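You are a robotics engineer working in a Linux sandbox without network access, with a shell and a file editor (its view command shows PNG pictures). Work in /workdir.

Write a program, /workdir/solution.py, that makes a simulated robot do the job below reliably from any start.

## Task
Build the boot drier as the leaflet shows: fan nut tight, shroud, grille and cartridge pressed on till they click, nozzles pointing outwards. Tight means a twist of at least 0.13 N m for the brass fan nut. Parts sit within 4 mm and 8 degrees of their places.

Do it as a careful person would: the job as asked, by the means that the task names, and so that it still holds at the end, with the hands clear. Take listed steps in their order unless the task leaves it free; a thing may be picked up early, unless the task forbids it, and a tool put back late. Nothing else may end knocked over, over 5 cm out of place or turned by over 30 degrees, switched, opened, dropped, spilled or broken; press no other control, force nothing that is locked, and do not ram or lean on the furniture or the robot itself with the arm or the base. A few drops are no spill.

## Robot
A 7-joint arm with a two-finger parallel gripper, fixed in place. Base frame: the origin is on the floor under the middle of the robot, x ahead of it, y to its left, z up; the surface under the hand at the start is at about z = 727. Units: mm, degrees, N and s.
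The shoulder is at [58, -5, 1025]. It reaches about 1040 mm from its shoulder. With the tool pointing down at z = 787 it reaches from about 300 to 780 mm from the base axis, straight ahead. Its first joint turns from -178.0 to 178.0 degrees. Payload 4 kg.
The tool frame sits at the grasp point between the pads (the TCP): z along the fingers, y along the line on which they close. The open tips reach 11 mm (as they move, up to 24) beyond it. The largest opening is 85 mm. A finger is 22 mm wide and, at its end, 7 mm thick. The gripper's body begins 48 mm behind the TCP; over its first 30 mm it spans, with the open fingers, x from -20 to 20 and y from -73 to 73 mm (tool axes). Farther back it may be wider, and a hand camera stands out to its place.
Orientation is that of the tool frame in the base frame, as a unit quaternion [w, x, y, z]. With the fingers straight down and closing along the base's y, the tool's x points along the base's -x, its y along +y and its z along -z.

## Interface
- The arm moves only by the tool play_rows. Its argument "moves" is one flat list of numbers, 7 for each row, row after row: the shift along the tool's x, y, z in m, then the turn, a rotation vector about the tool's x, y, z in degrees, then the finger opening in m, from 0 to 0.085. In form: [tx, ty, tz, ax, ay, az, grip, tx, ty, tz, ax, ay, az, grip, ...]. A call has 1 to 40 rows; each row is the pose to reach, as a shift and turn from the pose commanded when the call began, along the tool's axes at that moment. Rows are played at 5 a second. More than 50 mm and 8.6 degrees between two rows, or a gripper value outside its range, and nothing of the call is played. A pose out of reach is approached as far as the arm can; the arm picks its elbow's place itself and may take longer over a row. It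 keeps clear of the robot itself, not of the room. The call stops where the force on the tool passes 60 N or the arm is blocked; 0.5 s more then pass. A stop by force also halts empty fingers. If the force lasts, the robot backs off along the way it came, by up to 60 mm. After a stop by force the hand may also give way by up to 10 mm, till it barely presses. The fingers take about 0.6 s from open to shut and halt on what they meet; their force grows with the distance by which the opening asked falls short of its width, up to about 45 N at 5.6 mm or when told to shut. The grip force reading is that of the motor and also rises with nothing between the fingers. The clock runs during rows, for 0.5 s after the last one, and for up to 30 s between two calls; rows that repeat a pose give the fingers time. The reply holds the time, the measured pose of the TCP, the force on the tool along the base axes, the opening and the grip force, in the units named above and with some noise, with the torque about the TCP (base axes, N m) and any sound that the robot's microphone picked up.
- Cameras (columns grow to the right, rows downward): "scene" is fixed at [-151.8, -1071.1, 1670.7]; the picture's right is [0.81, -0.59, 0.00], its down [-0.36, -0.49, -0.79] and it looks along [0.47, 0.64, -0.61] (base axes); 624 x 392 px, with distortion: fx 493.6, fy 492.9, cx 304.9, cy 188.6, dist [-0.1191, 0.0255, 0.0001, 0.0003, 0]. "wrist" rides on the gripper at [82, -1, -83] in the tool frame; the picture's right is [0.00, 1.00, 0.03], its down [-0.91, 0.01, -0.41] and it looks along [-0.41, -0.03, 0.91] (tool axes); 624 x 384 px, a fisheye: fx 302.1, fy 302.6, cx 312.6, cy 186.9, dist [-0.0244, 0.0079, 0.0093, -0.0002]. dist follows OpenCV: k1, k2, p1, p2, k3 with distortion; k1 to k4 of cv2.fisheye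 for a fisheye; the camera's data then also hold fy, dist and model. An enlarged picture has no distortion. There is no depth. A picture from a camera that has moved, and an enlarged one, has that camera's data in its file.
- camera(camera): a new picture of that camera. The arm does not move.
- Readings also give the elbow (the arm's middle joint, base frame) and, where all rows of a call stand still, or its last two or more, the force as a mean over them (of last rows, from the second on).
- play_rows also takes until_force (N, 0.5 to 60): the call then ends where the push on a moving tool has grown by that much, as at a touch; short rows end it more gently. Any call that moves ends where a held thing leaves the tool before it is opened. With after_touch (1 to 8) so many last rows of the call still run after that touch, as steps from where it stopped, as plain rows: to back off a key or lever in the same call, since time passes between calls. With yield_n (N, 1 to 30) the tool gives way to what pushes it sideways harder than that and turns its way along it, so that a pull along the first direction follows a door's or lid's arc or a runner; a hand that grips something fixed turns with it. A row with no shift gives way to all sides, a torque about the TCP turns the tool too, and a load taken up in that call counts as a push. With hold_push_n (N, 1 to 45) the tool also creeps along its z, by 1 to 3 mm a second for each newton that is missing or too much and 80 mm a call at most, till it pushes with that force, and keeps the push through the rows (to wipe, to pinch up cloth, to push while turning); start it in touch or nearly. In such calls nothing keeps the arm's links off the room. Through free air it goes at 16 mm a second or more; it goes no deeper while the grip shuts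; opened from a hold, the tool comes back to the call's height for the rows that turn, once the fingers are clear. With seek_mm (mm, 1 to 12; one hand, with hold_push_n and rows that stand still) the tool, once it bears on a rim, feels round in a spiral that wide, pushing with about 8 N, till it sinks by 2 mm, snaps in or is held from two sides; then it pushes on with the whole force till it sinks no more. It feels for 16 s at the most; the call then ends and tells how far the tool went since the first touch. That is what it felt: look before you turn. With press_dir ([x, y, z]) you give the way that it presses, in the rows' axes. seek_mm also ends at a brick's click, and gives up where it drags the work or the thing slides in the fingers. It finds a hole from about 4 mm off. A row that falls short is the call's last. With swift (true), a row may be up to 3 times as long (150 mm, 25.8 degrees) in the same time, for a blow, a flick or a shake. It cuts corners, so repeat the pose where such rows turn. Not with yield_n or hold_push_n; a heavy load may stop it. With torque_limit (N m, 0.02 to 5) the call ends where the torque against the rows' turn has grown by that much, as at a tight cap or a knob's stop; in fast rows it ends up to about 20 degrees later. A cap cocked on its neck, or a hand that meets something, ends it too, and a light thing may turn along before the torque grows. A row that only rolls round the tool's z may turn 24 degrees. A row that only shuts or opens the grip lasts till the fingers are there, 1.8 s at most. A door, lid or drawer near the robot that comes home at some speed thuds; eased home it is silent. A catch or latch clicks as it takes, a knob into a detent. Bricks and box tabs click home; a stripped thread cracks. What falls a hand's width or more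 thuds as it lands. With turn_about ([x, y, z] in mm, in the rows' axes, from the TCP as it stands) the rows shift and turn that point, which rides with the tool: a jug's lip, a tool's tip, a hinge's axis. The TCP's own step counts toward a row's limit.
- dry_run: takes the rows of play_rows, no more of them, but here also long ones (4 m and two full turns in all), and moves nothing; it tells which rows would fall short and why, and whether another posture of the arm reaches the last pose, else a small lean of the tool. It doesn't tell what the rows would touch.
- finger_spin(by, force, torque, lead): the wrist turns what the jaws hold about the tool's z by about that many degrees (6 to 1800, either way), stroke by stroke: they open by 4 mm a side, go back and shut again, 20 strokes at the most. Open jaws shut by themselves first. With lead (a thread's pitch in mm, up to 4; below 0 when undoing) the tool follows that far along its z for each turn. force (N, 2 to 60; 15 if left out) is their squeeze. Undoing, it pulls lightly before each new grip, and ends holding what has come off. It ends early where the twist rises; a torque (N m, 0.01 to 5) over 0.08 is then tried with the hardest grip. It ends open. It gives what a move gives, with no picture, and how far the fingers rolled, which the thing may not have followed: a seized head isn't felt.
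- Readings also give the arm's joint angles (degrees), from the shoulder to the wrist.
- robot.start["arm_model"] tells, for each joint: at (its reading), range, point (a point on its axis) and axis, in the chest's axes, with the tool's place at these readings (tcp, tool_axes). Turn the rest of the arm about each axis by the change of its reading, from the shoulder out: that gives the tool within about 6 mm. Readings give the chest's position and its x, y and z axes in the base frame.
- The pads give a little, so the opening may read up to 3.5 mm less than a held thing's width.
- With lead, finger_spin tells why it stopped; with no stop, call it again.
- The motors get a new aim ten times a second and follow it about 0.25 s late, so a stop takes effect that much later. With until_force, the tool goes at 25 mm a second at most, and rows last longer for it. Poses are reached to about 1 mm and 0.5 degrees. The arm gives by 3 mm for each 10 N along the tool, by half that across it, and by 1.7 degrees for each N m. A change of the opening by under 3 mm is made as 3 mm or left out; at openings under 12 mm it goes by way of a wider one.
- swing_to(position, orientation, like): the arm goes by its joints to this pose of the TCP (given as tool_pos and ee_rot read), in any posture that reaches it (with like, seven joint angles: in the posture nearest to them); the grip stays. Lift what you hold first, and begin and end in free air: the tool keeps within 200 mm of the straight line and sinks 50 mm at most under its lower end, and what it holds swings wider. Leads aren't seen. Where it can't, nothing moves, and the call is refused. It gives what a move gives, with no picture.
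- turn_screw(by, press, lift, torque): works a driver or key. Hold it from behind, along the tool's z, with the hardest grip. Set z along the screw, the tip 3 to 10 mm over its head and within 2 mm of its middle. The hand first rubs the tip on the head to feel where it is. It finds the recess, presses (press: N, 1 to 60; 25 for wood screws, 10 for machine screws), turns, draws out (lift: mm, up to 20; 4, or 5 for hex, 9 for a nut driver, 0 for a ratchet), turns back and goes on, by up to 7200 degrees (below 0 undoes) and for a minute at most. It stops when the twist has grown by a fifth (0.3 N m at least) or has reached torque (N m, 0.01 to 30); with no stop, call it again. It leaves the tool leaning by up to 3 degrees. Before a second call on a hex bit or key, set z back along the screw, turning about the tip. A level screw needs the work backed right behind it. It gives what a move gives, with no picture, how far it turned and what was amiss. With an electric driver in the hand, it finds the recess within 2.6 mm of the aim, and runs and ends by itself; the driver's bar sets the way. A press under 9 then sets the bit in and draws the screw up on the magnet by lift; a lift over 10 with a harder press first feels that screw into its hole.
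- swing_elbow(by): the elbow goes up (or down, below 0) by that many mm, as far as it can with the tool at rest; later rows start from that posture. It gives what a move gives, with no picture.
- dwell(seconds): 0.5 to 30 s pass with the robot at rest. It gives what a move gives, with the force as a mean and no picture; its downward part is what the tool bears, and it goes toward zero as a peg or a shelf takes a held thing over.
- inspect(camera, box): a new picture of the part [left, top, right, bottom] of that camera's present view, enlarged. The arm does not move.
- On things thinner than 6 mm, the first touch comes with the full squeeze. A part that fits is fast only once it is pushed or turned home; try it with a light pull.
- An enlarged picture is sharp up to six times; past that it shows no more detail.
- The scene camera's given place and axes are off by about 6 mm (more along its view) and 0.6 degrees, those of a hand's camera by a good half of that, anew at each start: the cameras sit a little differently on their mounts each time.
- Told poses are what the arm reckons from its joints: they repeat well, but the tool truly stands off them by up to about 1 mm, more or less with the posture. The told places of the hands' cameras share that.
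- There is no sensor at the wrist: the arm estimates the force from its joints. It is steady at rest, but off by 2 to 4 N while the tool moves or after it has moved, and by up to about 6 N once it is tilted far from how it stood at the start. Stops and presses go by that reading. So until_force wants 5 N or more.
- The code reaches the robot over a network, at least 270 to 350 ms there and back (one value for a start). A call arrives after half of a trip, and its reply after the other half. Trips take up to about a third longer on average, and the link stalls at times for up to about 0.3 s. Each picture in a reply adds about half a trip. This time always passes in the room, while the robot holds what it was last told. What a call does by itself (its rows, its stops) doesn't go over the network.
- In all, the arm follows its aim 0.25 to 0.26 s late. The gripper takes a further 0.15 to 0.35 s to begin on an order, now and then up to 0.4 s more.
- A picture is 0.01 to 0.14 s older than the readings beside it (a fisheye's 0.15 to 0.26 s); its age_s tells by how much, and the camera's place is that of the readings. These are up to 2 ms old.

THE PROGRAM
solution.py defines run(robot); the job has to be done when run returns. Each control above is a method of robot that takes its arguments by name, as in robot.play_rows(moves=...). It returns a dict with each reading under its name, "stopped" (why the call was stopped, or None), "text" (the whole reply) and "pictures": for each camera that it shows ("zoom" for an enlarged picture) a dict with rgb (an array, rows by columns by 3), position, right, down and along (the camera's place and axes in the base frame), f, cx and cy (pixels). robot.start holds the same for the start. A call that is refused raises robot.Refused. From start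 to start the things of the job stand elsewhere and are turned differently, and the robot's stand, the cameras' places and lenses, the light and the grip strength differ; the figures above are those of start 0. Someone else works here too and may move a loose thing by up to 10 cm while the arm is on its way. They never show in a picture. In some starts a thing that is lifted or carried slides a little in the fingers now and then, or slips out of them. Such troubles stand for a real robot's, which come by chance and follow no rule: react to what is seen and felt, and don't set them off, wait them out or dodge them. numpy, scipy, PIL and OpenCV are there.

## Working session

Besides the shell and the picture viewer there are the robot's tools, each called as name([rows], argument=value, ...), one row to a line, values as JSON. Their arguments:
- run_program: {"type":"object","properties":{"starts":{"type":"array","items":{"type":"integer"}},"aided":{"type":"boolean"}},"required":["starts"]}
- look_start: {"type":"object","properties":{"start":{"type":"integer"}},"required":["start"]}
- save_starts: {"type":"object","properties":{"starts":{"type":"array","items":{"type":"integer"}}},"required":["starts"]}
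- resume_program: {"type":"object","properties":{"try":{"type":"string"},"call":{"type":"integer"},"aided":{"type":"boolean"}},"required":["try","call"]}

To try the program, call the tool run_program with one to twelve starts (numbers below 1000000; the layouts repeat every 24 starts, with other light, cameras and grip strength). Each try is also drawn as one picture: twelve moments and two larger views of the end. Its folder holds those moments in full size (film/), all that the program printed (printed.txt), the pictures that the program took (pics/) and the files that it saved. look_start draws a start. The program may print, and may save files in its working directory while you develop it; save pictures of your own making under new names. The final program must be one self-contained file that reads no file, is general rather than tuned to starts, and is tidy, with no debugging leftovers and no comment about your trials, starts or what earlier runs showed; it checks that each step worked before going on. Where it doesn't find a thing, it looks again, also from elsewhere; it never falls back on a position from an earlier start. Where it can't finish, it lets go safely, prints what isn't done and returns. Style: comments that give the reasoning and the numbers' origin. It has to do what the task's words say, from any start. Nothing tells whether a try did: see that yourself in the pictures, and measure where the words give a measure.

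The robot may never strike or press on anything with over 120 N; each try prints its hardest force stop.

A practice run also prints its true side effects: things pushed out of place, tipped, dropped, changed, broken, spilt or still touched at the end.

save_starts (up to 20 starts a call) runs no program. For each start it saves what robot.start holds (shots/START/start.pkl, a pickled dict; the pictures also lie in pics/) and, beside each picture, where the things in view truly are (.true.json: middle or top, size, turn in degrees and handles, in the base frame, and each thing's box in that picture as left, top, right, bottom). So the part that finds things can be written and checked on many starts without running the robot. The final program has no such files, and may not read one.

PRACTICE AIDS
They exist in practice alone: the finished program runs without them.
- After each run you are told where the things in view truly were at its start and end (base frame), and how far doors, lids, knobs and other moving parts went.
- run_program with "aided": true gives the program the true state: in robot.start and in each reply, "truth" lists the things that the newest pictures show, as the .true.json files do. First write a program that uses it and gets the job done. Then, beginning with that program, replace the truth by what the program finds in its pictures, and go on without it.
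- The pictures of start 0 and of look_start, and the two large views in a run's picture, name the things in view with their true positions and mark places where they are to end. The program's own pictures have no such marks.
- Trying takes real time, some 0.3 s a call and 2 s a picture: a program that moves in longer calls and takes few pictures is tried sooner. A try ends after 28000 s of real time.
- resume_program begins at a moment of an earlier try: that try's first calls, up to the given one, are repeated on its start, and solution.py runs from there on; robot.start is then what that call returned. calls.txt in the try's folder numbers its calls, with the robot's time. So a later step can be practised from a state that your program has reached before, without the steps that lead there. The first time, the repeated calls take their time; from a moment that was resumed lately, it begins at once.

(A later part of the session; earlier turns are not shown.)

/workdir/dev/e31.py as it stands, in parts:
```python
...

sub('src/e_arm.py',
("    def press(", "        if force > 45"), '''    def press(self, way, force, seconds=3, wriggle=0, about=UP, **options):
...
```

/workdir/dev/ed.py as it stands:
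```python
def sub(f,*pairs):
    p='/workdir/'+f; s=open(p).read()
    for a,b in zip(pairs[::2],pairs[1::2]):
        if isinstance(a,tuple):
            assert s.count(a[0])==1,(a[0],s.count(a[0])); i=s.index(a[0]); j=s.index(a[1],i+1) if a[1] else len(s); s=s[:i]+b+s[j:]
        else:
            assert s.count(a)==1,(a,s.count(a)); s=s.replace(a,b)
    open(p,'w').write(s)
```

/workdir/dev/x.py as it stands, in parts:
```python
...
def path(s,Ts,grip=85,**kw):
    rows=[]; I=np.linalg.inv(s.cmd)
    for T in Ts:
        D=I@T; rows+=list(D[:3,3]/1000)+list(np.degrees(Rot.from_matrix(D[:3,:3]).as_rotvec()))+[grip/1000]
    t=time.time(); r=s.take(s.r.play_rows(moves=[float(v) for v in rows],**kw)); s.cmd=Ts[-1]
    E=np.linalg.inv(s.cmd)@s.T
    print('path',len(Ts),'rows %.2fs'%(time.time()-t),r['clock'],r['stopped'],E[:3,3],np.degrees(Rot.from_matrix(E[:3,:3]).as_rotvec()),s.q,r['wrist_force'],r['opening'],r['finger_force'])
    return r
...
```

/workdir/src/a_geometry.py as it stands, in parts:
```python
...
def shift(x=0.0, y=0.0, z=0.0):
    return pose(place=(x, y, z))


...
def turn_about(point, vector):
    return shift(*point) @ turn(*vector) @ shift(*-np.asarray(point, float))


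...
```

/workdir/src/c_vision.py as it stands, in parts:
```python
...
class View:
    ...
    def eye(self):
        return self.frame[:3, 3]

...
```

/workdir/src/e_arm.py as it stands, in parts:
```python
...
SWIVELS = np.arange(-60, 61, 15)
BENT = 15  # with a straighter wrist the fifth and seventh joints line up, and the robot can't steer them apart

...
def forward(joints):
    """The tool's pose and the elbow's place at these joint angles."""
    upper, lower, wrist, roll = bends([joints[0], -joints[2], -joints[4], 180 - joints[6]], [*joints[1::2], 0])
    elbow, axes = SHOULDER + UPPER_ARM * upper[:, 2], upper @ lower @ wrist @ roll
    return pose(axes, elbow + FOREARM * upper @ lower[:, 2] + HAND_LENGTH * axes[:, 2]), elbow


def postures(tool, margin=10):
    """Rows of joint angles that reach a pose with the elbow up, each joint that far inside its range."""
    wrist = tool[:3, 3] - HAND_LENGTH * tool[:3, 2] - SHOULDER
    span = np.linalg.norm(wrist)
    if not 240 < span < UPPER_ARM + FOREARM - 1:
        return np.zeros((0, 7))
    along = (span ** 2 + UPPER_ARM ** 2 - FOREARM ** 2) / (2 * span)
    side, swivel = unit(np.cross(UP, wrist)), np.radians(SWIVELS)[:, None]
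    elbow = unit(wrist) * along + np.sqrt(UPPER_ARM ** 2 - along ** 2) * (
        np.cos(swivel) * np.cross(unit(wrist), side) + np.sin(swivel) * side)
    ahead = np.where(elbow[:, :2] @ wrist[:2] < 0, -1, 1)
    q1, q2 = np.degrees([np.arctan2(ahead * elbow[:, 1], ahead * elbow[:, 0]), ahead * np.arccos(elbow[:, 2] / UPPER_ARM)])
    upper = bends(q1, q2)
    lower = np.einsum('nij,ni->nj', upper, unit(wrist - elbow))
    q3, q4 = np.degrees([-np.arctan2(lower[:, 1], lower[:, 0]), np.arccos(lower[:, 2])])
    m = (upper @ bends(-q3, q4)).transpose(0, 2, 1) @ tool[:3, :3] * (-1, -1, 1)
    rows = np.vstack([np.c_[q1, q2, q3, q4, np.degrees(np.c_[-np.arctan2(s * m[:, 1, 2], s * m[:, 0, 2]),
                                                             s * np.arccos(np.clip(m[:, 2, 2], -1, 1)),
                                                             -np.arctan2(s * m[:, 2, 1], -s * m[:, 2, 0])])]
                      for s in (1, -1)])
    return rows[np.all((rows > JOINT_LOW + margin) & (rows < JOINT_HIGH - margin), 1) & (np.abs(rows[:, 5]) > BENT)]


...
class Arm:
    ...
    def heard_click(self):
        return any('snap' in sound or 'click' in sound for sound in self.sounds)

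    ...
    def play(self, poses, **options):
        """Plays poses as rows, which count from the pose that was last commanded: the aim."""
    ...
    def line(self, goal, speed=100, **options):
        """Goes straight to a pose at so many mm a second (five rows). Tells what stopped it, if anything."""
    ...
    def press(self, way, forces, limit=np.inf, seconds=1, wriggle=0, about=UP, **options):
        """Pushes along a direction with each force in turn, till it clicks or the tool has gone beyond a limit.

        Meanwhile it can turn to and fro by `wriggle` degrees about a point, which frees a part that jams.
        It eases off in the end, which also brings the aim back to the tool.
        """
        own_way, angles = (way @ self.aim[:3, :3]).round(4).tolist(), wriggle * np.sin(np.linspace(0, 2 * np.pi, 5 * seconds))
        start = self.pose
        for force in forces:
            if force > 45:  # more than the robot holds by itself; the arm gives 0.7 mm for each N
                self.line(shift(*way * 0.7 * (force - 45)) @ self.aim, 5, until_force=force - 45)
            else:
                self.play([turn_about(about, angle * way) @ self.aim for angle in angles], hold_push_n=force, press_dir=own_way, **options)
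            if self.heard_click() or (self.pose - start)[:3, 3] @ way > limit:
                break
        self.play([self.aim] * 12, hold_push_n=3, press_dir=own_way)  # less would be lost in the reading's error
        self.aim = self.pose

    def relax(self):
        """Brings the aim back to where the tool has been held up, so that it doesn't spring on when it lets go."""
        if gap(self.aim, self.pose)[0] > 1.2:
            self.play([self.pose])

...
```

```bash
cd /workdir && cat src/b_parts.py; ls runs/025*; tail -60 runs/025*/moves.txt | cut -c1-260
```

```text
# ---------------------------------------------------------------------------
# The kit and the hand. All sizes were measured in enlarged pictures. A part's
# frame has its origin in the middle of its foot, with z up as it is built in.
# ---------------------------------------------------------------------------

ROUND = 0  # a symmetry: any turn about z


class Kind:
    """A sort of thing. `marks` are the sharp edges by which it is measured, `folds` its symmetry."""

    def __init__(self, name, solids, colour, folds, count=1, marks=None, step=3.0):
        self.name, self.colour, self.folds, self.count = name, colour, folds, count
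        self.shape = Shape(solids, step)
        self.marks = Shape(marks, step) if marks else self.shape
        self.height = self.shape.bounds[1][2]


class Thing:
    def __init__(self, kind, where, score=0.0):
        self.kind, self.pose, self.score = kind, where, score
        self.clicked = self.built_in = self.fetched = False
        self.tries = 0  # to bring it home since it was put in its seat

    @property
    def middle(self):
        return apply(self.pose, self.kind.shape.middle)

    @property
    def skin(self):
        return apply(self.pose, self.kind.shape.skin)

    def distance(self, points):
        return self.kind.shape.distance(apply(inverse(self.pose), points))


SOCKETS = [shift(x, y) for x in (-104, 104) for y in (-45, 45)]
SHAFT, WELL = shift(0, 28), shift(0, -52)
DECK, SOCKET_TOP, SPIGOT = 53.0, 74.0, 20.0
LEDGE = 50.7  # inside the shroud, for the filter
THREAD = 6.5  # the nut runs this far down the shaft, at 1 mm a turn (M6)


def base_solids(rims):
    return [Solid((310, 170), 0, DECK, 16, rims=rims),
            *(Solid(38, DECK, SOCKET_TOP, 4, 26.2, 1, 'TtB', place) for place in SOCKETS),
            cylinder(66, DECK, 60, 60.2, rims='Tt', frame=SHAFT),
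            cylinder(30, DECK, 64, 21.4, rims='Tt', frame=WELL),
            cylinder(47, DECK, DECK + 0.3, rims=rims[:1], frame=SHAFT),
            cylinder(18, DECK, 59, rims='T', frame=SHAFT),
            cylinder(8, 59, 85, rims='S', frame=SHAFT),
            cylinder(6, 85, 96, rims='TS', frame=SHAFT)]


def duct_solids(height, rims='TBSt'):
    return [Solid(25.4, 0, SPIGOT, 2, 19.8, 0.5, 'BSb'), Solid(32, SPIGOT, height, 3, 26.2, 1, rims)]


SNOUT = shift(z=52.4) @ turn(y=55)
BASE = Kind('base', base_solids('TBS'), 'blue', 1, marks=base_solids(''))
ROTOR = Kind('fan rotor', [cylinder(48, 0, 14, rims='TBS'), cylinder(18, 14, 26, 8.6, rims='TSt')], 'dark', ROUND, step=2)
NUT = Kind('fan nut', [cylinder(21.2, 0.4, 12, 7.6, rims='BSb'), cylinder(20.3, 12, 12.5, 7.6, rims='Tt')], 'yellow', ROUND,
           step=1.2)
SHROUD = Kind('shroud', [cylinder(58, 0, 68.5, 52.9), cylinder(53, LEDGE - 3, LEDGE, 43.8, rims='t')], 'green', ROUND)
FILTER = Kind('filter', [cylinder(50.7, 0, 9), cylinder(14, 9, 23)], 'light', ROUND, step=2)
CARTRIDGE = Kind('cartridge', [cylinder(17, 0, 2, rims='B'), cylinder(19.4, 1.2, 10, rims='BS'), cylinder(26, 10, 32),
                               cylinder(22, 32, 34, rims='T')], 'purple', ROUND, step=1.5)
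GRILLE = Kind('grille', [cylinder(51, 0, 6, rims='BS'), cylinder(58, 6, 20), cylinder(52, 20, 23, 44, rims='Tt'),
                         cylinder(12, 20, 23, rims='T')], 'grey', ROUND)
DISH = Kind('drip dish', [Solid((84, 58), 0, 16, 6, (78, 52), 3, 'TBSt'), Solid((78, 52), 0, 3, 3, 39.4, 1, 'b'),
                          Solid(44.6, 3, 10, 3, 39.4, 1, 'Tt')], 'grey', 2, 4)
LONG = Kind('long duct', duct_solids(116), 'grey', 4, 4)
SHORT = Kind('short duct', duct_solids(72), 'yellow', 4, 2)
NOZZLE = Kind('nozzle', duct_solids(50, 'TBS') + [Solid((25, 34), -15.3, 68.7, 9, frame=SNOUT, soft=True)], 'orange', 1, 4,
              step=2)
PEGS = (LONG, SHORT, NOZZLE)  # these have the square spigot
CLICKING = {SHROUD: 48, CARTRIDGE: 0, GRILLE: 41}  # with the opening at which both finger tips stand on the part's top
# In the order of search: once the boldly coloured parts are known, their edges mislead no more.
PARTS = (SHROUD, SHORT, NOZZLE, CARTRIDGE, NUT, GRILLE, DISH, LONG, FILTER, ROTOR)


# The mat carries three wooden racks. Its frame lies in its top face, 12 mm over the table.
MAT_SIZE, MAT_HEIGHT = (884, 349), 12.0
DUCT_RACK, NOZZLE_RACK = shift(-312.5, 90), shift(247.5, 12.5)
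DUCT_HOLES = [DUCT_RACK @ shift(x, y) for x in (-70, 0, 70) for y in (-35, 35)]
NOZZLE_HOLES = [NOZZLE_RACK @ shift(y=y) for y in (-112.5, -37.5, 37.5, 112.5)]
RACK_HOLES = DUCT_HOLES + NOZZLE_HOLES


def rack_solids(size, height, place, holes):
    return [Solid(size, 0, height, 3, rims='TB', frame=place),
            *(Solid(26.2, height - 0.1, height, 1, rims='T', frame=hole) for hole in holes)]


RACKS = (Kind('duct rack', rack_solids((186.6, 116.6), 14, DUCT_RACK, DUCT_HOLES), 'wood', 2),
         Kind('nozzle rack', rack_solids((46.6, 271.6), 18, NOZZLE_RACK, NOZZLE_HOLES), 'wood', 2))
WOOD = [*RACKS[0].shape.solids, *RACKS[1].shape.solids, Solid(41, 0, 10, 3, 20.4, 10.2, 'TBt', shift(387.5, -25))]
MAT = Kind('mat', [Solid(MAT_SIZE, -MAT_HEIGHT, 0, 11, rims='T'), *WOOD], None, 1, step=4,
           marks=[Solid(MAT_SIZE, -MAT_HEIGHT, 0, 11, rims=''), *WOOD])


def finger_reach(opening):
    """How far the tips lie beyond the TCP: they swing on 57 mm links, from 11 mm (open) to 24 mm."""
    return min(np.sqrt(57.15 ** 2 - (opening / 2 - 4.9) ** 2) - 32, 24.5)


def pinch(opening):
    """The point of the tool frame about which a part is held."""
    return (finger_reach(opening) - 8) * UP


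class Hand(Kind):
    """The gripper at an opening, with its cameras and the last link of the arm, in the tool frame."""

    BODY = [Solid((44, 56), -85, -48, 8), Solid((76, 86), -110, -72, 30), cylinder(80, -190, -105),
            cylinder(94, -350, -190), Solid((28, 34), -121, -82, frame=shift(-42)),
            Solid((44, 44), -116, -80, 5, frame=shift(85)), Solid((50, 24), -128, -100, frame=shift(52)),
            Solid((50, 90), -168, -136, 8, frame=shift(54))]

    def __init__(self, opening):
        y, tip, tips, links = opening / 2, finger_reach(opening), [], []
        for side in (np.eye(4), turn(z=180)):
            tips += [Solid((22, 7), tip - 38, tip, frame=side @ shift(y=y + 3.5)),
                     Solid((20, 8), tip - 48, tip - 6, frame=side @ shift(y=y + 9))]
            links += [self.link(side, (y + 7, tip - 44), (13, -79), 38),
                      self.link(side, (y + 20, tip - 50), (57 + opening / 12, -65 - 0.3 * opening), 28)]
        super().__init__('hand', self.BODY + tips + links, 'grey', 1, marks=tips + links, step=8)
        self.tips, self.bulk = Shape(tips), Shape(self.BODY + links, 8)

    @staticmethod
    def link(side, a, b, width):
        way = np.subtract(b, a)
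        frame = shift(0, *np.add(a, b) / 2) @ turn(x=np.degrees(np.arctan2(way[1], way[0]))) @ turn(y=90)
        return Solid((13, np.linalg.norm(way) + 13), -width / 2, width / 2, 6.5, frame=side @ frame)


hand = functools.lru_cache(None)(Hand)
HAND_HULL = hand(0).bulk.corners[spatial.ConvexHull(hand(0).bulk.corners).vertices]
calls.txt
d001_pick.jpg
d002_seat.jpg
d003_seat.jpg
d004_done.jpg
d005_pick.jpg
d006_seat.jpg
d007_seat.jpg
d008_done.jpg
d009_pick.jpg
d010_pick.jpg
d011_pick.jpg
d012_seat.jpg
d013_seat.jpg
d014_done.jpg
d015_pick.jpg
d016_pick.jpg
d017_seat.jpg
d018_seat.jpg
d019_done.jpg
film
film.png
moves.txt
out.txt
pics
printed.txt
solution.py
state0.pkl
state154.pkl
state193.pkl
state53.pkl
views.pkl
163 1197.0 swing_to   -> [636.8, -68.8, 898.2] F [-0.5, 0.5, 1.3] T [0.34, -0.08, -0.01] 25.7 q [-8. 39. -1. 79. -2. 55. 12.] {}
164 1198.3 dwell {'seconds': 0.5}  -> [636.8, -69.0, 898.0] F [-0.5, 0.4, 1.4] T [0.34, -0.08, -0.02] 25.7 q [-8. 39. -1. 79. -2. 55. 12.] {}
166 1200.0 play_rows {} 1 [ 0.24 -0.24  2.11  0.22 -0.32  0.01  0.  ] -> [636.6, -68.6, 895.5] F [0.1, 0.9, 1.4] T [0.29, 0.05, 0.0] 25.7 q [-8. 39. -1. 79. -2. 55. 12.] {}
167 1202.5 play_rows {'until_force': 10} 8 [-4.62  0.14 36.71  0.    0.    0.    0.  ] -> [636.7, -68.1, 858.9] F [0.2, 0.7, 2.1] T [0.1, -0.01, -0.02] 25.7 q [-8. 42. -1. 81. -2. 50. 12.] {}
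168 1203.8 dwell {'seconds': 0.5}  -> [636.8, -68.2, 859.3] F [0.3, 0.7, 2.1] T [0.11, 0.0, -0.02] 25.7 q [-8. 42. -1. 81. -2. 50. 12.] {}
170 1205.5 play_rows {} 1 [-0.16  0.02  1.84  0.04 -0.05  0.02  0.  ] -> [637.2, -68.2, 857.1] F [0.0, 0.4, 1.9] T [0.1, 0.05, -0.07] 25.7 q [-8. 42. -1. 82. -2. 50. 12.] {}
171 1207.7 play_rows {'until_force': 8} 8 [-2.11  0.08 16.87  0.    0.    0.    0.  ] -> [636.9, -68.4, 852.9] F [-0.6, 1.5, 3.0] T [0.09, -0.1, -0.21] 25.7 q [-8. 42. -1. 82. -2. 49. 12.] {'stopped': 'stopped in row 7: FORCE'}
172 1209.6 play_rows {'hold_push_n': 18, 'press_dir': [-0.1243, 0.0045, 0.9922]} 5 [0. 0. 0. 0. 0. 0. 0.] -> [636.8, -68.2, 849.3] F [-5.9, 1.5, 17.3] T [0.24, 0.13, 0.02] 25.7 q [-8. 42. -1. 82. -2. 48. 12.] {}
173 1211.4 play_rows {'hold_push_n': 27, 'press_dir': [-0.1243, 0.0045, 0.9922]} 5 [0. 0. 0. 0. 0. 0. 0.] -> [637.3, -68.3, 848.1] F [-8.6, 1.4, 27.1] T [0.23, 0.14, 0.06] 25.7 q [-8. 43. -1. 82. -2. 48. 13.] {}
174 1213.3 play_rows {'hold_push_n': 36, 'press_dir': [-0.1243, 0.0045, 0.9922]} 5 [0. 0. 0. 0. 0. 0. 0.] -> [639.0, -68.0, 845.9] F [-10.2, 1.6, 35.3] T [0.36, 0.11, 0.02] 25.7 q [-8. 43. -1. 83. -2. 47. 13.] {}
175 1215.1 play_rows {'hold_push_n': 45, 'press_dir': [-0.1243, 0.0045, 0.9922]} 5 [0. 0. 0. 0. 0. 0. 0.] -> [640.3, -68.0, 839.8] F [-10.2, 2.8, 44.4] T [0.17, 0.44, 0.18] 25.7 q [-8. 43. -1. 83. -2. 46. 13.] {}
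176 1218.4 play_rows {'hold_push_n': 3, 'press_dir': [-0.1243, 0.0045, 0.9922]} 12 [0. 0. 0. 0. 0. 0. 0.] -> [640.3, -68.1, 839.8] F [5.7, 0.8, 2.9] T [0.18, -0.2, 0.22] 25.7 q [-8. 43. -1. 83. -2. 46. 13.] {}
177 1220.3 play_rows {} 1 [ 0.  0.  0.  0.  0.  0. 48.] -> [640.2, -68.1, 839.7] F [-0.1, 0.5, 0.8] T [0.2, -0.07, 0.15] 48.4 q [-8. 43. -1. 83. -2. 46. 13.] {}
178 1223.6 play_rows {'until_force': 30} 12 [  0.49  -0.1  -58.7    0.     0.     0.    48.  ] -> [630.4, -69.2, 896.4] F [-0.6, 1.4, -1.1] T [0.03, -0.12, 0.02] 48.4 q [-8. 38. -0. 80. -1. 54. 12.] {}
179 1224.9 dwell {'seconds': 0.5}  -> [630.4, -69.2, 895.9] F [-0.7, 1.5, -1.1] T [0.03, -0.14, 0.02] 48.4 q [-8. 38. -0. 80. -1. 54. 12.] {}
181 1227.2 play_rows {} 1 [0. 0. 0. 0. 0. 0. 0.] -> [630.4, -69.2, 896.0] F [-0.6, 1.4, -1.1] T [0.04, -0.13, 0.02] 0.0 q [-8. 38. -0. 80. -1. 54. 12.] {}
182 1232.2 swing_to   -> [636.1, -69.3, 912.6] F [0.1, 1.1, 0.1] T [0.36, 0.03, -0.03] 0.0 q [ -7.  40.   1.  73.  -1.  63. -63.] {}
183 1237.1 swing_to   -> [639.1, -69.2, 931.3] F [1.1, 1.7, 0.7] T [0.16, 0.2, -0.16] 0.0 q [  -7.   42.   -0.   66.    0.   72. -139.] {}
184 1238.5 dwell {'seconds': 0.5}  -> [639.0, -69.2, 931.2] F [1.0, 1.7, 0.7] T [0.15, 0.19, -0.15] 0.0 q [  -7.   42.   -0.   66.    0.   72. -139.] {}
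186 1240.2 play_rows {} 1 [ 0.69  0.33  2.74 -0.   -0.   -0.04  0.  ] -> [637.8, -69.2, 928.9] F [0.6, 0.6, 0.9] T [0.22, 0.04, -0.06] 0.0 q [  -7.   42.   -0.   66.    0.   72. -139.] {}
187 1243.2 play_rows {'until_force': 10} 11 [ 0.   -0.   52.25  0.    0.    0.    0.  ] -> [638.3, -68.8, 876.6] F [0.1, 1.1, 2.3] T [0.07, 0.03, 0.02] 0.0 q [  -7.   45.    0.   70.    0.   64. -139.] {}
188 1245.9 play_rows {'until_force': 8} 8 [-0.  0. 18.  0.  0.  0.  0.] -> [638.0, -68.5, 866.3] F [0.1, 1.0, 0.2] T [0.08, 0.13, 0.07] 0.0 q [  -7.   46.    0.   71.   -0.   63. -139.] {'stopped': 'stopped in row 8: FORCE'}
189 1247.8 play_rows {'hold_push_n': 18, 'press_dir': [0.0, -0.0, 1.0]} 5 [0. 0. 0. 0. 0. 0. 0.] -> [636.9, -70.2, 865.0] F [-7.9, 0.5, 17.5] T [0.05, 0.32, 0.2] 0.0 q [  -7.   46.    1.   71.   -0.   63. -139.] {}
190 1249.7 play_rows {'hold_push_n': 27, 'press_dir': [0.0, -0.0, 1.0]} 5 [0. 0. 0. 0. 0. 0. 0.] -> [636.4, -69.8, 862.6] F [-12.4, 0.8, 26.7] T [0.06, 0.5, 0.0] 0.0 q [  -7.   46.    1.   72.   -0.   63. -139.] {'heard': 'snap'}
191 1252.9 play_rows {'hold_push_n': 3, 'press_dir': [0.0, -0.0, 1.0]} 12 [0. 0. 0. 0. 0. 0. 0.] -> [638.0, -69.2, 862.9] F [-0.6, 0.8, 2.4] T [-0.02, 0.04, 0.03] 0.0 q [  -6.   46.    1.   72.   -1.   62. -139.] {}
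192 1254.0 play_rows {} 1 [0. 0. 0. 0. 0. 0. 0.] -> [638.0, -69.2, 862.9] F [-0.6, 0.9, 2.4] T [-0.03, 0.03, 0.04] 0.0 q [  -6.   46.    1.   72.   -1.   62. -139.] {}
193 1257.8 play_rows {'until_force': 30} 14 [ -0.16  -0.21 -68.21   0.     0.     0.     0.  ] -> [638.3, -69.4, 930.0] F [0.3, 0.7, 0.2] T [0.02, 0.17, -0.06] 0.0 q [  -6.   42.    2.   66.   -1.   72. -138.] {}
194 1260.8 play_rows {} 1 [ 0.  0.  0.  0.  0.  0. 80.] -> [638.0, -68.8, 929.7] F [-0.2, 1.1, 0.4] T [0.16, -0.04, 0.02] 79.6 q [  -6.   42.    2.   66.   -1.   72. -138.] {}
195 1265.7 swing_to   -> [597.8, 170.7, 911.3] F [-0.5, 1.0, 1.1] T [0.14, 0.0, -0.02] 79.6 q [ 20.  39.   1.  76.   4.  62. -75.] {}
196 1269.8 swing_to   -> [460.6, 366.2, 894.6] F [0.3, 0.1, -0.1] T [0.26, 0.02, 0.09] 79.6 q [ 46.  36.  -1.  86.   9.  53. -13.] {}
197 1271.4 swing_to   -> [460.7, 365.7, 824.1] F [0.7, 1.2, 0.8] T [0.09, 0.23, -0.13] 79.6 q [ 46.  42.   0.  90.  10.  43. -14.] {}
198 1272.8 dwell {'seconds': 0.5}  -> [461.2, 365.7, 824.5] F [0.8, 1.2, 0.8] T [0.09, 0.24, -0.14] 79.6 q [ 46.  41.   0.  90.  10.  43. -14.] {}
200 1274.4 play_rows {} 1 [ 0.62 -0.39  2.83  0.04  0.27 -0.09 80.  ] -> [461.4, 366.2, 821.9] F [0.6, 0.4, 1.2] T [0.28, 0.15, -0.11] 79.6 q [ 46.  42.   0.  90.  10.  43. -14.] {}
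201 1277.5 play_rows {'until_force': 10} 11 [-0.    0.   52.25  0.    0.    0.   80.  ] -> [470.0, 365.8, 770.1] F [-1.2, -0.1, 0.6] T [0.39, -0.12, -0.12] 79.6 q [ 46.  47.   1.  91.  11.  37. -15.] {}
202 1279.5 play_rows {} 1 [0. 0. 0. 0. 0. 0. 0.] -> [469.9, 365.9, 770.6] F [-1.3, -0.1, 0.6] T [0.4, -0.12, -0.12] 58.1 q [ 46.  47.   1.  91.  11.  37. -15.] {}
203 1282.7 play_rows {'until_force': 30} 11 [  6.14   5.9  -53.68   0.     0.     0.     0.  ] -> [469.7, 365.7, 825.1] F [-0.8, 1.4, 0.2] T [0.0, -0.19, 0.03] 58.1 q [ 45.  42.  -0.  89.  10.  44. -14.] {}
204 1285.0 swing_to   -> [526.1, 244.9, 955.7] F [0.4, 0.5, -1.2] T [0.22, -0.09, 0.18] 58.1 q [30. 29. -1. 86.  7. 58.  5.] {}
205 1287.8 swing_to   -> [670.1, 156.5, 930.4] F [-0.4, 0.0, 0.5] T [0.15, -0.06, -0.11] 58.1 q [15. 46. -1. 58.  4. 72. 41.] {}
206 1290.9 swing_to   -> [753.3, 14.3, 882.2] F [0.7, 0.9, -0.6] T [0.24, 0.13, -0.15] 58.1 q [ 1. 64. -1. 28.  1. 87. 78.] {}
207 1292.3 dwell {'seconds': 0.5}  -> [753.3, 14.5, 882.2] F [0.7, 0.9, -0.7] T [0.23, 0.12, -0.14] 58.1 q [ 1. 64. -1. 28.  1. 87. 78.] {}
209 1294.0 play_rows {} 1 [ 1.67 -0.12  1.41 -0.04  0.25  0.11  0.  ] -> [753.0, 15.9, 880.5] F [-0.2, -0.2, 0.3] T [0.23, 0.05, -0.11] 58.1 q [ 1. 64. -1. 29.  1. 87. 77.] {}
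210 1296.0 play_rows {'until_force': 10} 6 [-0.12 -0.02 26.    0.    0.    0.    0.  ] -> [753.5, 15.7, 854.6] F [0.5, 0.8, 1.0] T [0.21, 0.12, -0.15] 58.1 q [ 1. 65. -1. 32.  1. 83. 77.] {}
211 1297.4 dwell {'seconds': 0.5}  -> [753.7, 15.9, 855.0] F [0.5, 0.8, 1.0] T [0.21, 0.13, -0.15] 58.1 q [ 1. 65. -1. 32.  1. 83. 77.] {}
213 1299.1 play_rows {} 1 [-0.12 -0.1   2.42  0.05  0.03 -0.    0.  ] -> [753.7, 15.9, 852.9] F [-0.2, 0.6, 1.4] T [0.16, -0.05, -0.03] 58.1 q [ 1. 65. -1. 32.  1. 83. 77.] {}
214 1302.3 play_rows {'until_force': 8} 12 [-0.14  0.   28.    0.    0.    0.    0.  ] -> [753.6, 15.9, 828.2] F [-0.3, 2.4, 6.4] T [-0.18, 0.21, -0.04] 58.1 q [ 1. 66. -1. 34.  1. 80. 77.] {}
215 1303.4 play_rows {} 1 [-0.13  0.47 -4.24  0.11 -0.12 -0.05  0.  ] -> [753.4, 15.8, 828.1] F [-0.4, 2.0, 0.9] T [-0.01, -0.12, -0.04] 58.1 q [ 1. 66. -1. 34.  1. 80. 77.] {}
216 1305.0 play_rows {} 1 [ 0.  0.  0.  0.  0.  0. 80.] -> [753.4, 15.9, 828.1] F [-0.3, 2.1, 0.5] T [0.03, -0.09, -0.04] 80.7 q [ 1. 66. -1. 34.  1. 80. 77.] {}
217 1308.3 play_rows {'until_force': 30} 11 [  0.15  -0.11 -53.69   0.     0.     0.    80.  ] -> [754.1, 15.8, 882.4] F [-0.1, 1.6, 0.3] T [0.05, 0.02, 0.06] 80.7 q [ 1. 65. -1. 27.  1. 88. 77.] {}
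218 1309.6 dwell {'seconds': 0.5}  -> [754.0, 15.8, 882.2] F [-0.1, 1.5, 0.2] T [0.06, 0.04, 0.05] 80.7 q [ 1. 65. -1. 27.  1. 88. 77.] {}
220 1311.5 play_rows {} 1 [ 0.  0.  0.  0.  0.  0. 85.] -> [754.1, 15.8, 882.3] F [-0.1, 1.5, 0.2] T [0.05, 0.04, 0.05] 85.0 q [ 1. 65. -1. 27.  1. 88. 77.] {}
221 1314.9 swing_to   -> [694.2, -31.0, 1022.1] F [0.4, 1.5, -0.3] T [0.05, 0.12, -0.12] 85.0 q [-1. 40.  1. 54.  1. 77. 35.] {}
222 1318.1 swing_to   -> [578.4, -66.0, 1110.0] F [-0.9, 2.8, -0.9] T [-0.17, -0.16, -0.14] 85.0 q [-4. 14.  1. 82.  4. 64. -7.] {}
223 1319.4 dwell {'seconds': 0.5}  -> [578.6, -65.9, 1109.7] F [-0.9, 2.7, -0.9] T [-0.16, -0.16, -0.14] 85.0 q [-4. 14.  1. 81.  4. 64. -7.] {}
225 1323.2 swing_to   -> [588.6, 77.5, 1063.7] F [-0.5, 1.2, 0.1] T [0.09, -0.07, -0.18] 85.0 q [ 32.  30.   2.  78.  41.  79. -46.] {}
226 1324.5 dwell {'seconds': 0.5}  -> [588.5, 77.0, 1063.8] F [-0.4, 1.3, 0.2] T [0.08, -0.05, -0.21] 85.0 q [ 32.  30.   2.  78.  41.  79. -46.] {}
228 1328.4 swing_to   -> [537.7, -62.7, 996.2] F [0.1, 0.9, 0.5] T [0.06, -0.04, -0.1] 85.0 q [-6. 29.  1. 78.  2. 78. -6.] {}
229 1331.5 swing_to   -> [556.8, -207.2, 1064.3] F [-0.6, 0.9, -1.0] T [0.19, -0.15, -0.27] 85.0 q [-43.  28.  -1.  77. -37.  76.  33.] {}
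230 1332.8 dwell {'seconds': 0.5}  -> [556.9, -207.0, 1064.1] F [-0.6, 0.9, -0.9] T [0.19, -0.14, -0.26] 85.0 q [-43.  28.  -1.  77. -37.  76.  33.] {}
232 1339.0 swing_to   -> [511.1, -15.1, 1069.7] F [0.4, 0.8, 0.1] T [0.09, 0.08, -0.06] 85.0 q [-34.  25. -28.  78. -10.  83.  92.] {}
233 1343.0 swing_to   -> [461.6, 91.2, 1105.1] F [-1.1, 1.0, 0.5] T [0.12, -0.1, -0.2] 85.0 q [-25.  21. -56.  79.  18.  89. 151.] {}
```

```bash
cd /workdir && cat > /tmp/e.py <<'EOF'
import sys; sys.path.insert(0,'dev')
from ed import sub
sub('src/e_arm.py', '''def postures(tool, margin=10):''', '''def compliance(joints):
    """How the tool gives to a force, in mm for each N. As measured in presses: 1100 N m a radian at the big joints, and 0.35 all round."""
    levers = np.array([(forward(joints + step)[0] - forward(joints)[0])[:3, 3] / np.radians(0.1) for step in 0.1 * np.eye(7)[:4]])
    return levers.T @ levers / 1.1e6 + 0.35 * np.eye(3)


def postures(tool, margin=10):''',
('''        own_way, angles = (way @ self.aim''', '''    def relax(self):'''),
'''        start, give, pushed = self.pose, compliance(self.joints) @ way, LIGHT
        # The arm does not give along the push. Unless the aim goes aside with it, a third of the force acts sideways.
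        aside = np.zeros(3) if 'seek_mm' in options else give - way * (give @ way)
        own_way, angles = (way @ self.aim[:3, :3]).round(4).tolist(), wriggle * np.sin(np.linspace(0, 2 * np.pi, 5 * seconds))
        for force in forces:
            if force > 45:  # more than the robot holds by itself
                self.line(shift(*give * (force - pushed)) @ self.aim, 5, until_force=force - pushed)
            else:
                rows = [shift(*aside * (force - pushed)) @ turn_about(about, angle * way) @ self.aim for angle in angles]
                self.play(rows, hold_push_n=force, press_dir=own_way, **options)
            pushed = force
            if self.heard_click() or (self.pose - start)[:3, 3] @ way > limit:
                break
        self.play([shift(*aside * (LIGHT - pushed) * min(i / 4, 1)) @ self.aim for i in range(1, 13)], hold_push_n=LIGHT, press_dir=own_way)
        self.aim = self.pose

''',
'''BENT = 15 ''', '''LIGHT = 3  # N; a lighter push is lost in the error of the arm's estimate
BENT = 15 ''')
EOF
python /tmp/e.py && cd dev && python -c "
from lib import *
for q in ([-7,46,0,71,0,63,-139],[1,66,-1,34,1,80,77],[46,47,1,91,11,37,-15],[0,25,0,100,0,55,0]):
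    C=compliance(np.array(q,float)); print(C.round(2), np.linalg.inv(C)[:,2]/np.linalg.inv(C)[2,2])
" && cd .. && python dev/res.py 024_start113 394 7
```

```text
[[ 0.56  0.04  0.2 ]
 [ 0.04  0.9  -0.02]
 [ 0.2  -0.02  0.73]] [-0.35  0.04  1.  ]
[[ 0.5  -0.01  0.22]
 [-0.01  0.98  0.  ]
 [ 0.22  0.    0.87]] [-0.44 -0.01  1.  ]
[[ 0.76 -0.12  0.18]
 [-0.12  0.82  0.16]
 [ 0.18  0.16  0.68]] [-0.27 -0.24  1.  ]
[[ 0.58 -0.    0.16]
 [-0.    0.7  -0.  ]
 [ 0.16 -0.    0.58]] [-0.27  0.    1.  ]
2304 solution.py
```

resume_program(try="024_start113", call=394)

```text
start 113: the program ran to its end; ended at 1040 s after 86 calls; force stops 1, the hardest at 60 N; side effects: none; picture: runs/026_start113/film.png
truly, at the start (base frame, mm): boot drier base middle [687.0, -78.0, 799.0], turned -101.0 degrees; grey drip dish middle [591.0, 362.0, 759.0], turned -107.0 degrees; long white duct middle [802.0, 128.0, 809.0], turned 81.0 degrees; short yellow duct middle [647.0, 294.0, 787.0], turned -36.0 degrees; orange nozzle middle [730.0, -440.0, 768.0], turned -52.0 degrees; grey drip dish middle [625.0, 179.0, 759.0], turned 35.0 degrees; long white duct middle [747.0, 369.0, 809.0], turned -41.0 degrees; short yellow duct middle [651.0, 387.0, 787.0], turned 16.0 degrees; orange nozzle middle [653.0, -325.0, 802.0], turned -96.0 degrees; grey drip dish middle [471.0, 366.0, 755.0], turned 39.0 degrees; long white duct middle [713.0, 185.0, 809.0], turned 175.0 degrees; orange nozzle middle [578.0, -317.0, 802.0], turned -96.0 degrees; grey drip dish middle [459.0, 235.0, 754.0], turned -102.0 degrees; long white duct middle [720.0, 255.0, 809.0], turned 84.0 degrees; orange nozzle middle [398.0, -338.0, 763.0], turned 65.0 degrees; black fan rotor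 middle [531.0, 93.0, 764.0], turned 4.0 degrees
truly, at the end (base frame, mm): boot drier base middle [688.0, -78.0, 799.0], turned -101.0 degrees; grey drip dish middle [591.0, 362.0, 759.0], turned -107.0 degrees; long white duct middle [802.0, 128.0, 809.0], turned 81.0 degrees; short yellow duct middle [647.0, 294.0, 787.0], turned -36.0 degrees; orange nozzle middle [731.0, -440.0, 768.0], turned -52.0 degrees; grey drip dish middle [625.0, 179.0, 759.0], turned 35.0 degrees; long white duct middle [748.0, 369.0, 809.0], turned -41.0 degrees; short yellow duct middle [651.0, 387.0, 787.0], turned 16.0 degrees; orange nozzle middle [653.0, -326.0, 802.0], turned -96.0 degrees; grey drip dish middle [752.0, 15.0, 812.0], turned 79.0 degrees; long white duct middle [713.0, 185.0, 809.0], turned 175.0 degrees; orange nozzle middle [578.0, -318.0, 802.0], turned -96.0 degrees; grey drip dish middle [459.0, 235.0, 754.0], turned -101.0 degrees; long white duct middle [721.0, 255.0, 809.0], turned 84.0 degrees; orange nozzle middle [396.0, -338.0, 763.0], turned 65.0 degrees; white air filter middle [716.0, -84.0, 867.0], turned 165.0 degrees
```

```bash
cd /workdir && cat runs/026*/out.txt | cut -c1-200; grep -n -E "hold_push|'until_force': 8|stopped" runs/026*/moves.txt | cut -c1-330
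```

```text
#0 0s/1 plan cartridge 4.02 26 23.31 67.52 48 48 base
#6 873s/9 001_pick v0 0.83 [-0.95  0.72 -0.  ] 0.47
#15 894s/25 held 0.81 0.81 [0.31 0.23 0.55] [-0.04  0.25 -0.1 ]
#15 894s/25 002_seat v1 0.68 [-0.26 -0.63  0.04] [-0.02 -0.    0.16]
#19 900s/32 held 0.7 0.7 [ 0.08 -0.25  0.2 ] [-0.01 -0.14 -0.01]
#19 900s/32 003_seat v2 0.7 [ 0.4  -0.07  0.06] [-0.02 -0.   -0.05]
#26 914s/63 off [ 0.11  0.33 -1.32] []
#30 920s/68 004_done v3 0.42 [-0.64  0.29  0.  ] [-0. -0.  0.]
#36 932s/76 005_pick v4 0.77 [-1.34  0.25  0.  ] 0.11
#44 950s/100 pressed -1.15 ['snap']
#46 954s/107 plan drip dish 1.77 58 8.85 0.14 80 80 base
#52 968s/114 006_pick v5 0.77 [ 0.23  1.24 -0.02] 0.33
#61 988s/126 held 0.82 0.82 [-0.64  0.55  0.59] [-0.06 -0.62 -0.06]
#61 988s/126 007_seat v6 0.67 [ 0.94  1.24 -0.01] [-0.    0.   -0.01]
#65 994s/131 held 0.83 0.83 [-0.06  0.1   0.4 ] [-0.05 -0.01  0.01]
#65 994s/131 008_seat v7 0.75 [-0.02  0.3   0.  ] [-0.    0.    0.03]
#67 999s/134 off [-0.04  0.73 -0.05] []
#72 1006s/141 009_done v8 0.79 [0.23 0.24 0.  ] [ 0.   -0.    0.01]
#84 1030s/154 base 0.63 [ 0.99  0.67 -0.17] [ 0.13  0.12 -0.05]
#84 1030s/154 built cartridge 0.68 [ 0.32 -0.01 -0.02] 0.0
#84 1030s/154 built drip dish 0.63 [-0.29  0.23 -0.05] 0.04
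The boot drier is built.
#86 1040s/158 end 162 MB
18:21 903.4 play_rows {'until_force': 8} 8 [-15.71   0.04   6.49   0.     0.     0.     0.  ] -> [631.0, -49.8, 846.6] F [-0.2, 2.1, 2.6] T [0.19, -0.26, -0.39] 26.1 q [  26.   60.    1.   88.   72.   73. -147.] {'stopped': 'stopped in row 6: FORCE'}
19:22 905.2 play_rows {'hold_push_n': 18, 'press_dir': [-0.9243, 0.0022, 0.3816]} 5 [-0.46  1.56 -1.12  0.    0.    0.    0.  ] -> [630.7, -49.8, 843.7] F [-2.4, 1.2, 16.9] T [0.17, -0.33, -0.1] 26.1 q [  26.   61.    2.   88.   73.   74. -148.] {}
20:23 907.1 play_rows {'hold_push_n': 27, 'press_dir': [-0.9243, 0.0022, 0.3816]} 5 [-0.27  0.94 -0.67  0.    0.    0.    0.  ] -> [630.8, -50.1, 840.7] F [-2.5, 1.1, 25.0] T [-0.18, -0.18, -0.15] 26.1 q [  26.   62.    2.   88.   73.   73. -150.] {}
21:24 909.0 play_rows {'hold_push_n': 36, 'press_dir': [-0.9243, 0.0022, 0.3816]} 5 [-0.27  0.94 -0.67  0.    0.    0.    0.  ] -> [630.6, -49.7, 836.6] F [-2.6, 2.7, 35.6] T [-0.27, -0.27, -0.22] 26.1 q [  27.   62.    2.   88.   73.   73. -150.] {}
22:25 910.8 play_rows {'hold_push_n': 45, 'press_dir': [-0.9243, 0.0022, 0.3816]} 5 [-0.27  0.94 -0.67  0.    0.    0.    0.  ] -> [630.3, -49.9, 833.5] F [-2.1, 1.1, 45.6] T [-0.3, -0.1, -0.25] 26.1 q [  27.   63.    3.   88.   73.   74. -151.] {}
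23:26 914.1 play_rows {'hold_push_n': 3, 'press_dir': [-0.9243, 0.0022, 0.3816]} 12 [ 1.28 -4.38  3.12  0.    0.    0.    0.  ] -> [631.2, -50.1, 835.4] F [-2.4, 0.2, 2.9] T [0.41, -0.1, -0.35] 26.1 q [  26.   61.    2.   88.   72.   72. -148.] {}
34:39 939.6 play_rows {'until_force': 8} 8 [ 0.  0. 18.  0.  0.  0.  0.] -> [637.4, -68.9, 867.7] F [0.0, 1.2, 1.1] T [0.0, -0.08, -0.21] 0.0 q [  -7.   46.   -0.   71.    1.   63. -125.] {'stopped': 'stopped in row 8: FORCE'}
35:40 941.4 play_rows {'hold_push_n': 18, 'press_dir': [0.0, 0.0, 1.0]} 5 [1.68 2.45 0.   0.   0.   0.   0.  ] -> [636.6, -70.0, 867.2] F [0.8, 0.6, 17.5] T [-0.21, 0.01, -0.24] 0.0 q [  -7.   45.   -0.   72.    0.   62. -125.] {}
36:41 943.3 play_rows {'hold_push_n': 27, 'press_dir': [0.0, 0.0, 1.0]} 5 [1.01 1.47 0.   0.   0.   0.   0.  ] -> [637.1, -70.5, 866.7] F [0.2, -0.3, 26.6] T [-0.19, -0.04, -0.23] 0.0 q [  -7.   45.   -0.   73.    0.   61. -125.] {}
37:42 945.2 play_rows {'hold_push_n': 36, 'press_dir': [0.0, 0.0, 1.0]} 5 [1.01 1.47 0.   0.   0.   0.   0.  ] -> [636.9, -70.8, 865.5] F [-0.2, -0.9, 35.7] T [-0.07, -0.07, -0.1] 0.0 q [  -7.   45.   -0.   74.    0.   60. -125.] {}
38:43 946.4 play_rows {'hold_push_n': 45, 'press_dir': [0.0, 0.0, 1.0]} 5 [1.01 1.47 0.   0.   0.   0.   0.  ] -> [637.6, -70.1, 862.1] F [-1.7, 1.1, 2.7] T [0.03, -0.16, -0.06] 0.0 q [  -7.   45.   -0.   74.    0.   60. -124.] {'stopped': 'stopped in row 3: the force on the tool passed its limit at 60 N (the readings are from a
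39:44 949.7 play_rows {'hold_push_n': 3, 'press_dir': [0.0, 0.0, 1.0]} 12 [-4.7  -6.86  0.    0.    0.    0.    0.  ] -> [645.6, -71.9, 862.2] F [-1.1, 1.0, 3.2] T [0.06, -0.03, -0.16] 0.0 q [  -7.   46.    0.   72.   -0.   61. -124.] {'stops so far': '1, the hardest at 60 N'}
59:67 999.3 play_rows {'until_force': 8} 12 [-0.27  0.06 28.    0.    0.    0.    0.  ] -> [753.1, 16.3, 827.4] F [-0.7, 0.7, 5.2] T [0.15, 0.16, 0.12] 58.1 q [ 1. 66. -2. 35.  2. 79. 77.] {'stops so far': '1, the hardest at 60 N'}
```

```bash
cd /workdir && grep "^43 " runs/026*/moves.txt; sed -n 39,43p runs/026*/moves.txt | cut -c1-250; grep -h "hold_push" runs/02[14]*/moves.txt | grep -o "'stopped': '[^']*'" | sed 's/[0-9.]\+/N/g' | sort | uniq -c
```

```text
43 946.4 play_rows {'hold_push_n': 45, 'press_dir': [0.0, 0.0, 1.0]} 5 [1.01 1.47 0.   0.   0.   0.   0.  ] -> [637.6, -70.1, 862.1] F [-1.7, 1.1, 2.7] T [0.03, -0.16, -0.06] 0.0 q [  -7.   45.   -0.   74.    0.   60. -124.] {'stopped': 'stopped in row 3: the force on the tool passed its limit at 60 N (the readings are from after the stop); the commanded pose is now the measured one', 'heard': 'snap', 'stops so far': '1, the hardest at 60 N'}
44 949.7 play_rows {'hold_push_n': 3, 'press_dir': [0.0, 0.0, 1.0]} 12 [-4.7  -6.86  0.    0.    0.    0.    0.  ] -> [645.6, -71.9, 862.2] F [-1.1, 1.0, 3.2] T [0.06, -0.03, -0.16] 0.0 q [  -7.   46.    0.   72.   -0.   61. -124.] {'stops so far': '
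45 950.8 play_rows {} 1 [0. 0. 0. 0. 0. 0. 0.] -> [645.6, -71.9, 862.2] F [-1.1, 1.1, 3.2] T [0.06, -0.04, -0.16] 0.0 q [  -7.   46.    0.   72.   -0.   61. -124.] {'stops so far': '1, the hardest at 60 N'}
46 954.4 play_rows {'until_force': 30} 14 [ -1.3   -1.89 -69.11   0.     0.     0.     0.  ] -> [646.2, -71.9, 930.7] F [-0.3, 1.7, 0.5] T [0.07, -0.06, 0.15] 0.0 q [  -7.   42.    1.   66.   -1.   70. -124.] {'stops so far': '1, the hardest at 60 N'
47 957.7 play_rows {} 1 [ 0.  0.  0.  0.  0.  0. 80.] -> [646.2, -71.8, 930.2] F [-0.3, 1.8, 0.5] T [0.06, -0.06, 0.15] 80.7 q [  -7.   42.    1.   66.   -1.   70. -124.] {'stops so far': '1, the hardest at 60 N'}
48 959.5 swing_to   -> [646.3, -72.1, 960.8] F [0.0, 0.8, -0.2] T [0.16, -0.11, -0.02] 80.7 q [  -7.   41.    1.   63.   -1.   75. -124.] {'stops so far': '1, the hardest at 60 N'}
     20 'stopped': 'stopped in row N: it sank and bears again, or is held from two sides; the commanded pose is now the measured one'
      1 'stopped': 'stopped in row N: the arm was blocked (hand on something outside); the commanded pose is now the measured one'
      4 'stopped': 'stopped in row N: the arm was blocked; the commanded pose is now the measured one'
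      1 'stopped': 'stopped in row N: the held thing left the tool; the commanded pose is now the measured one'
```

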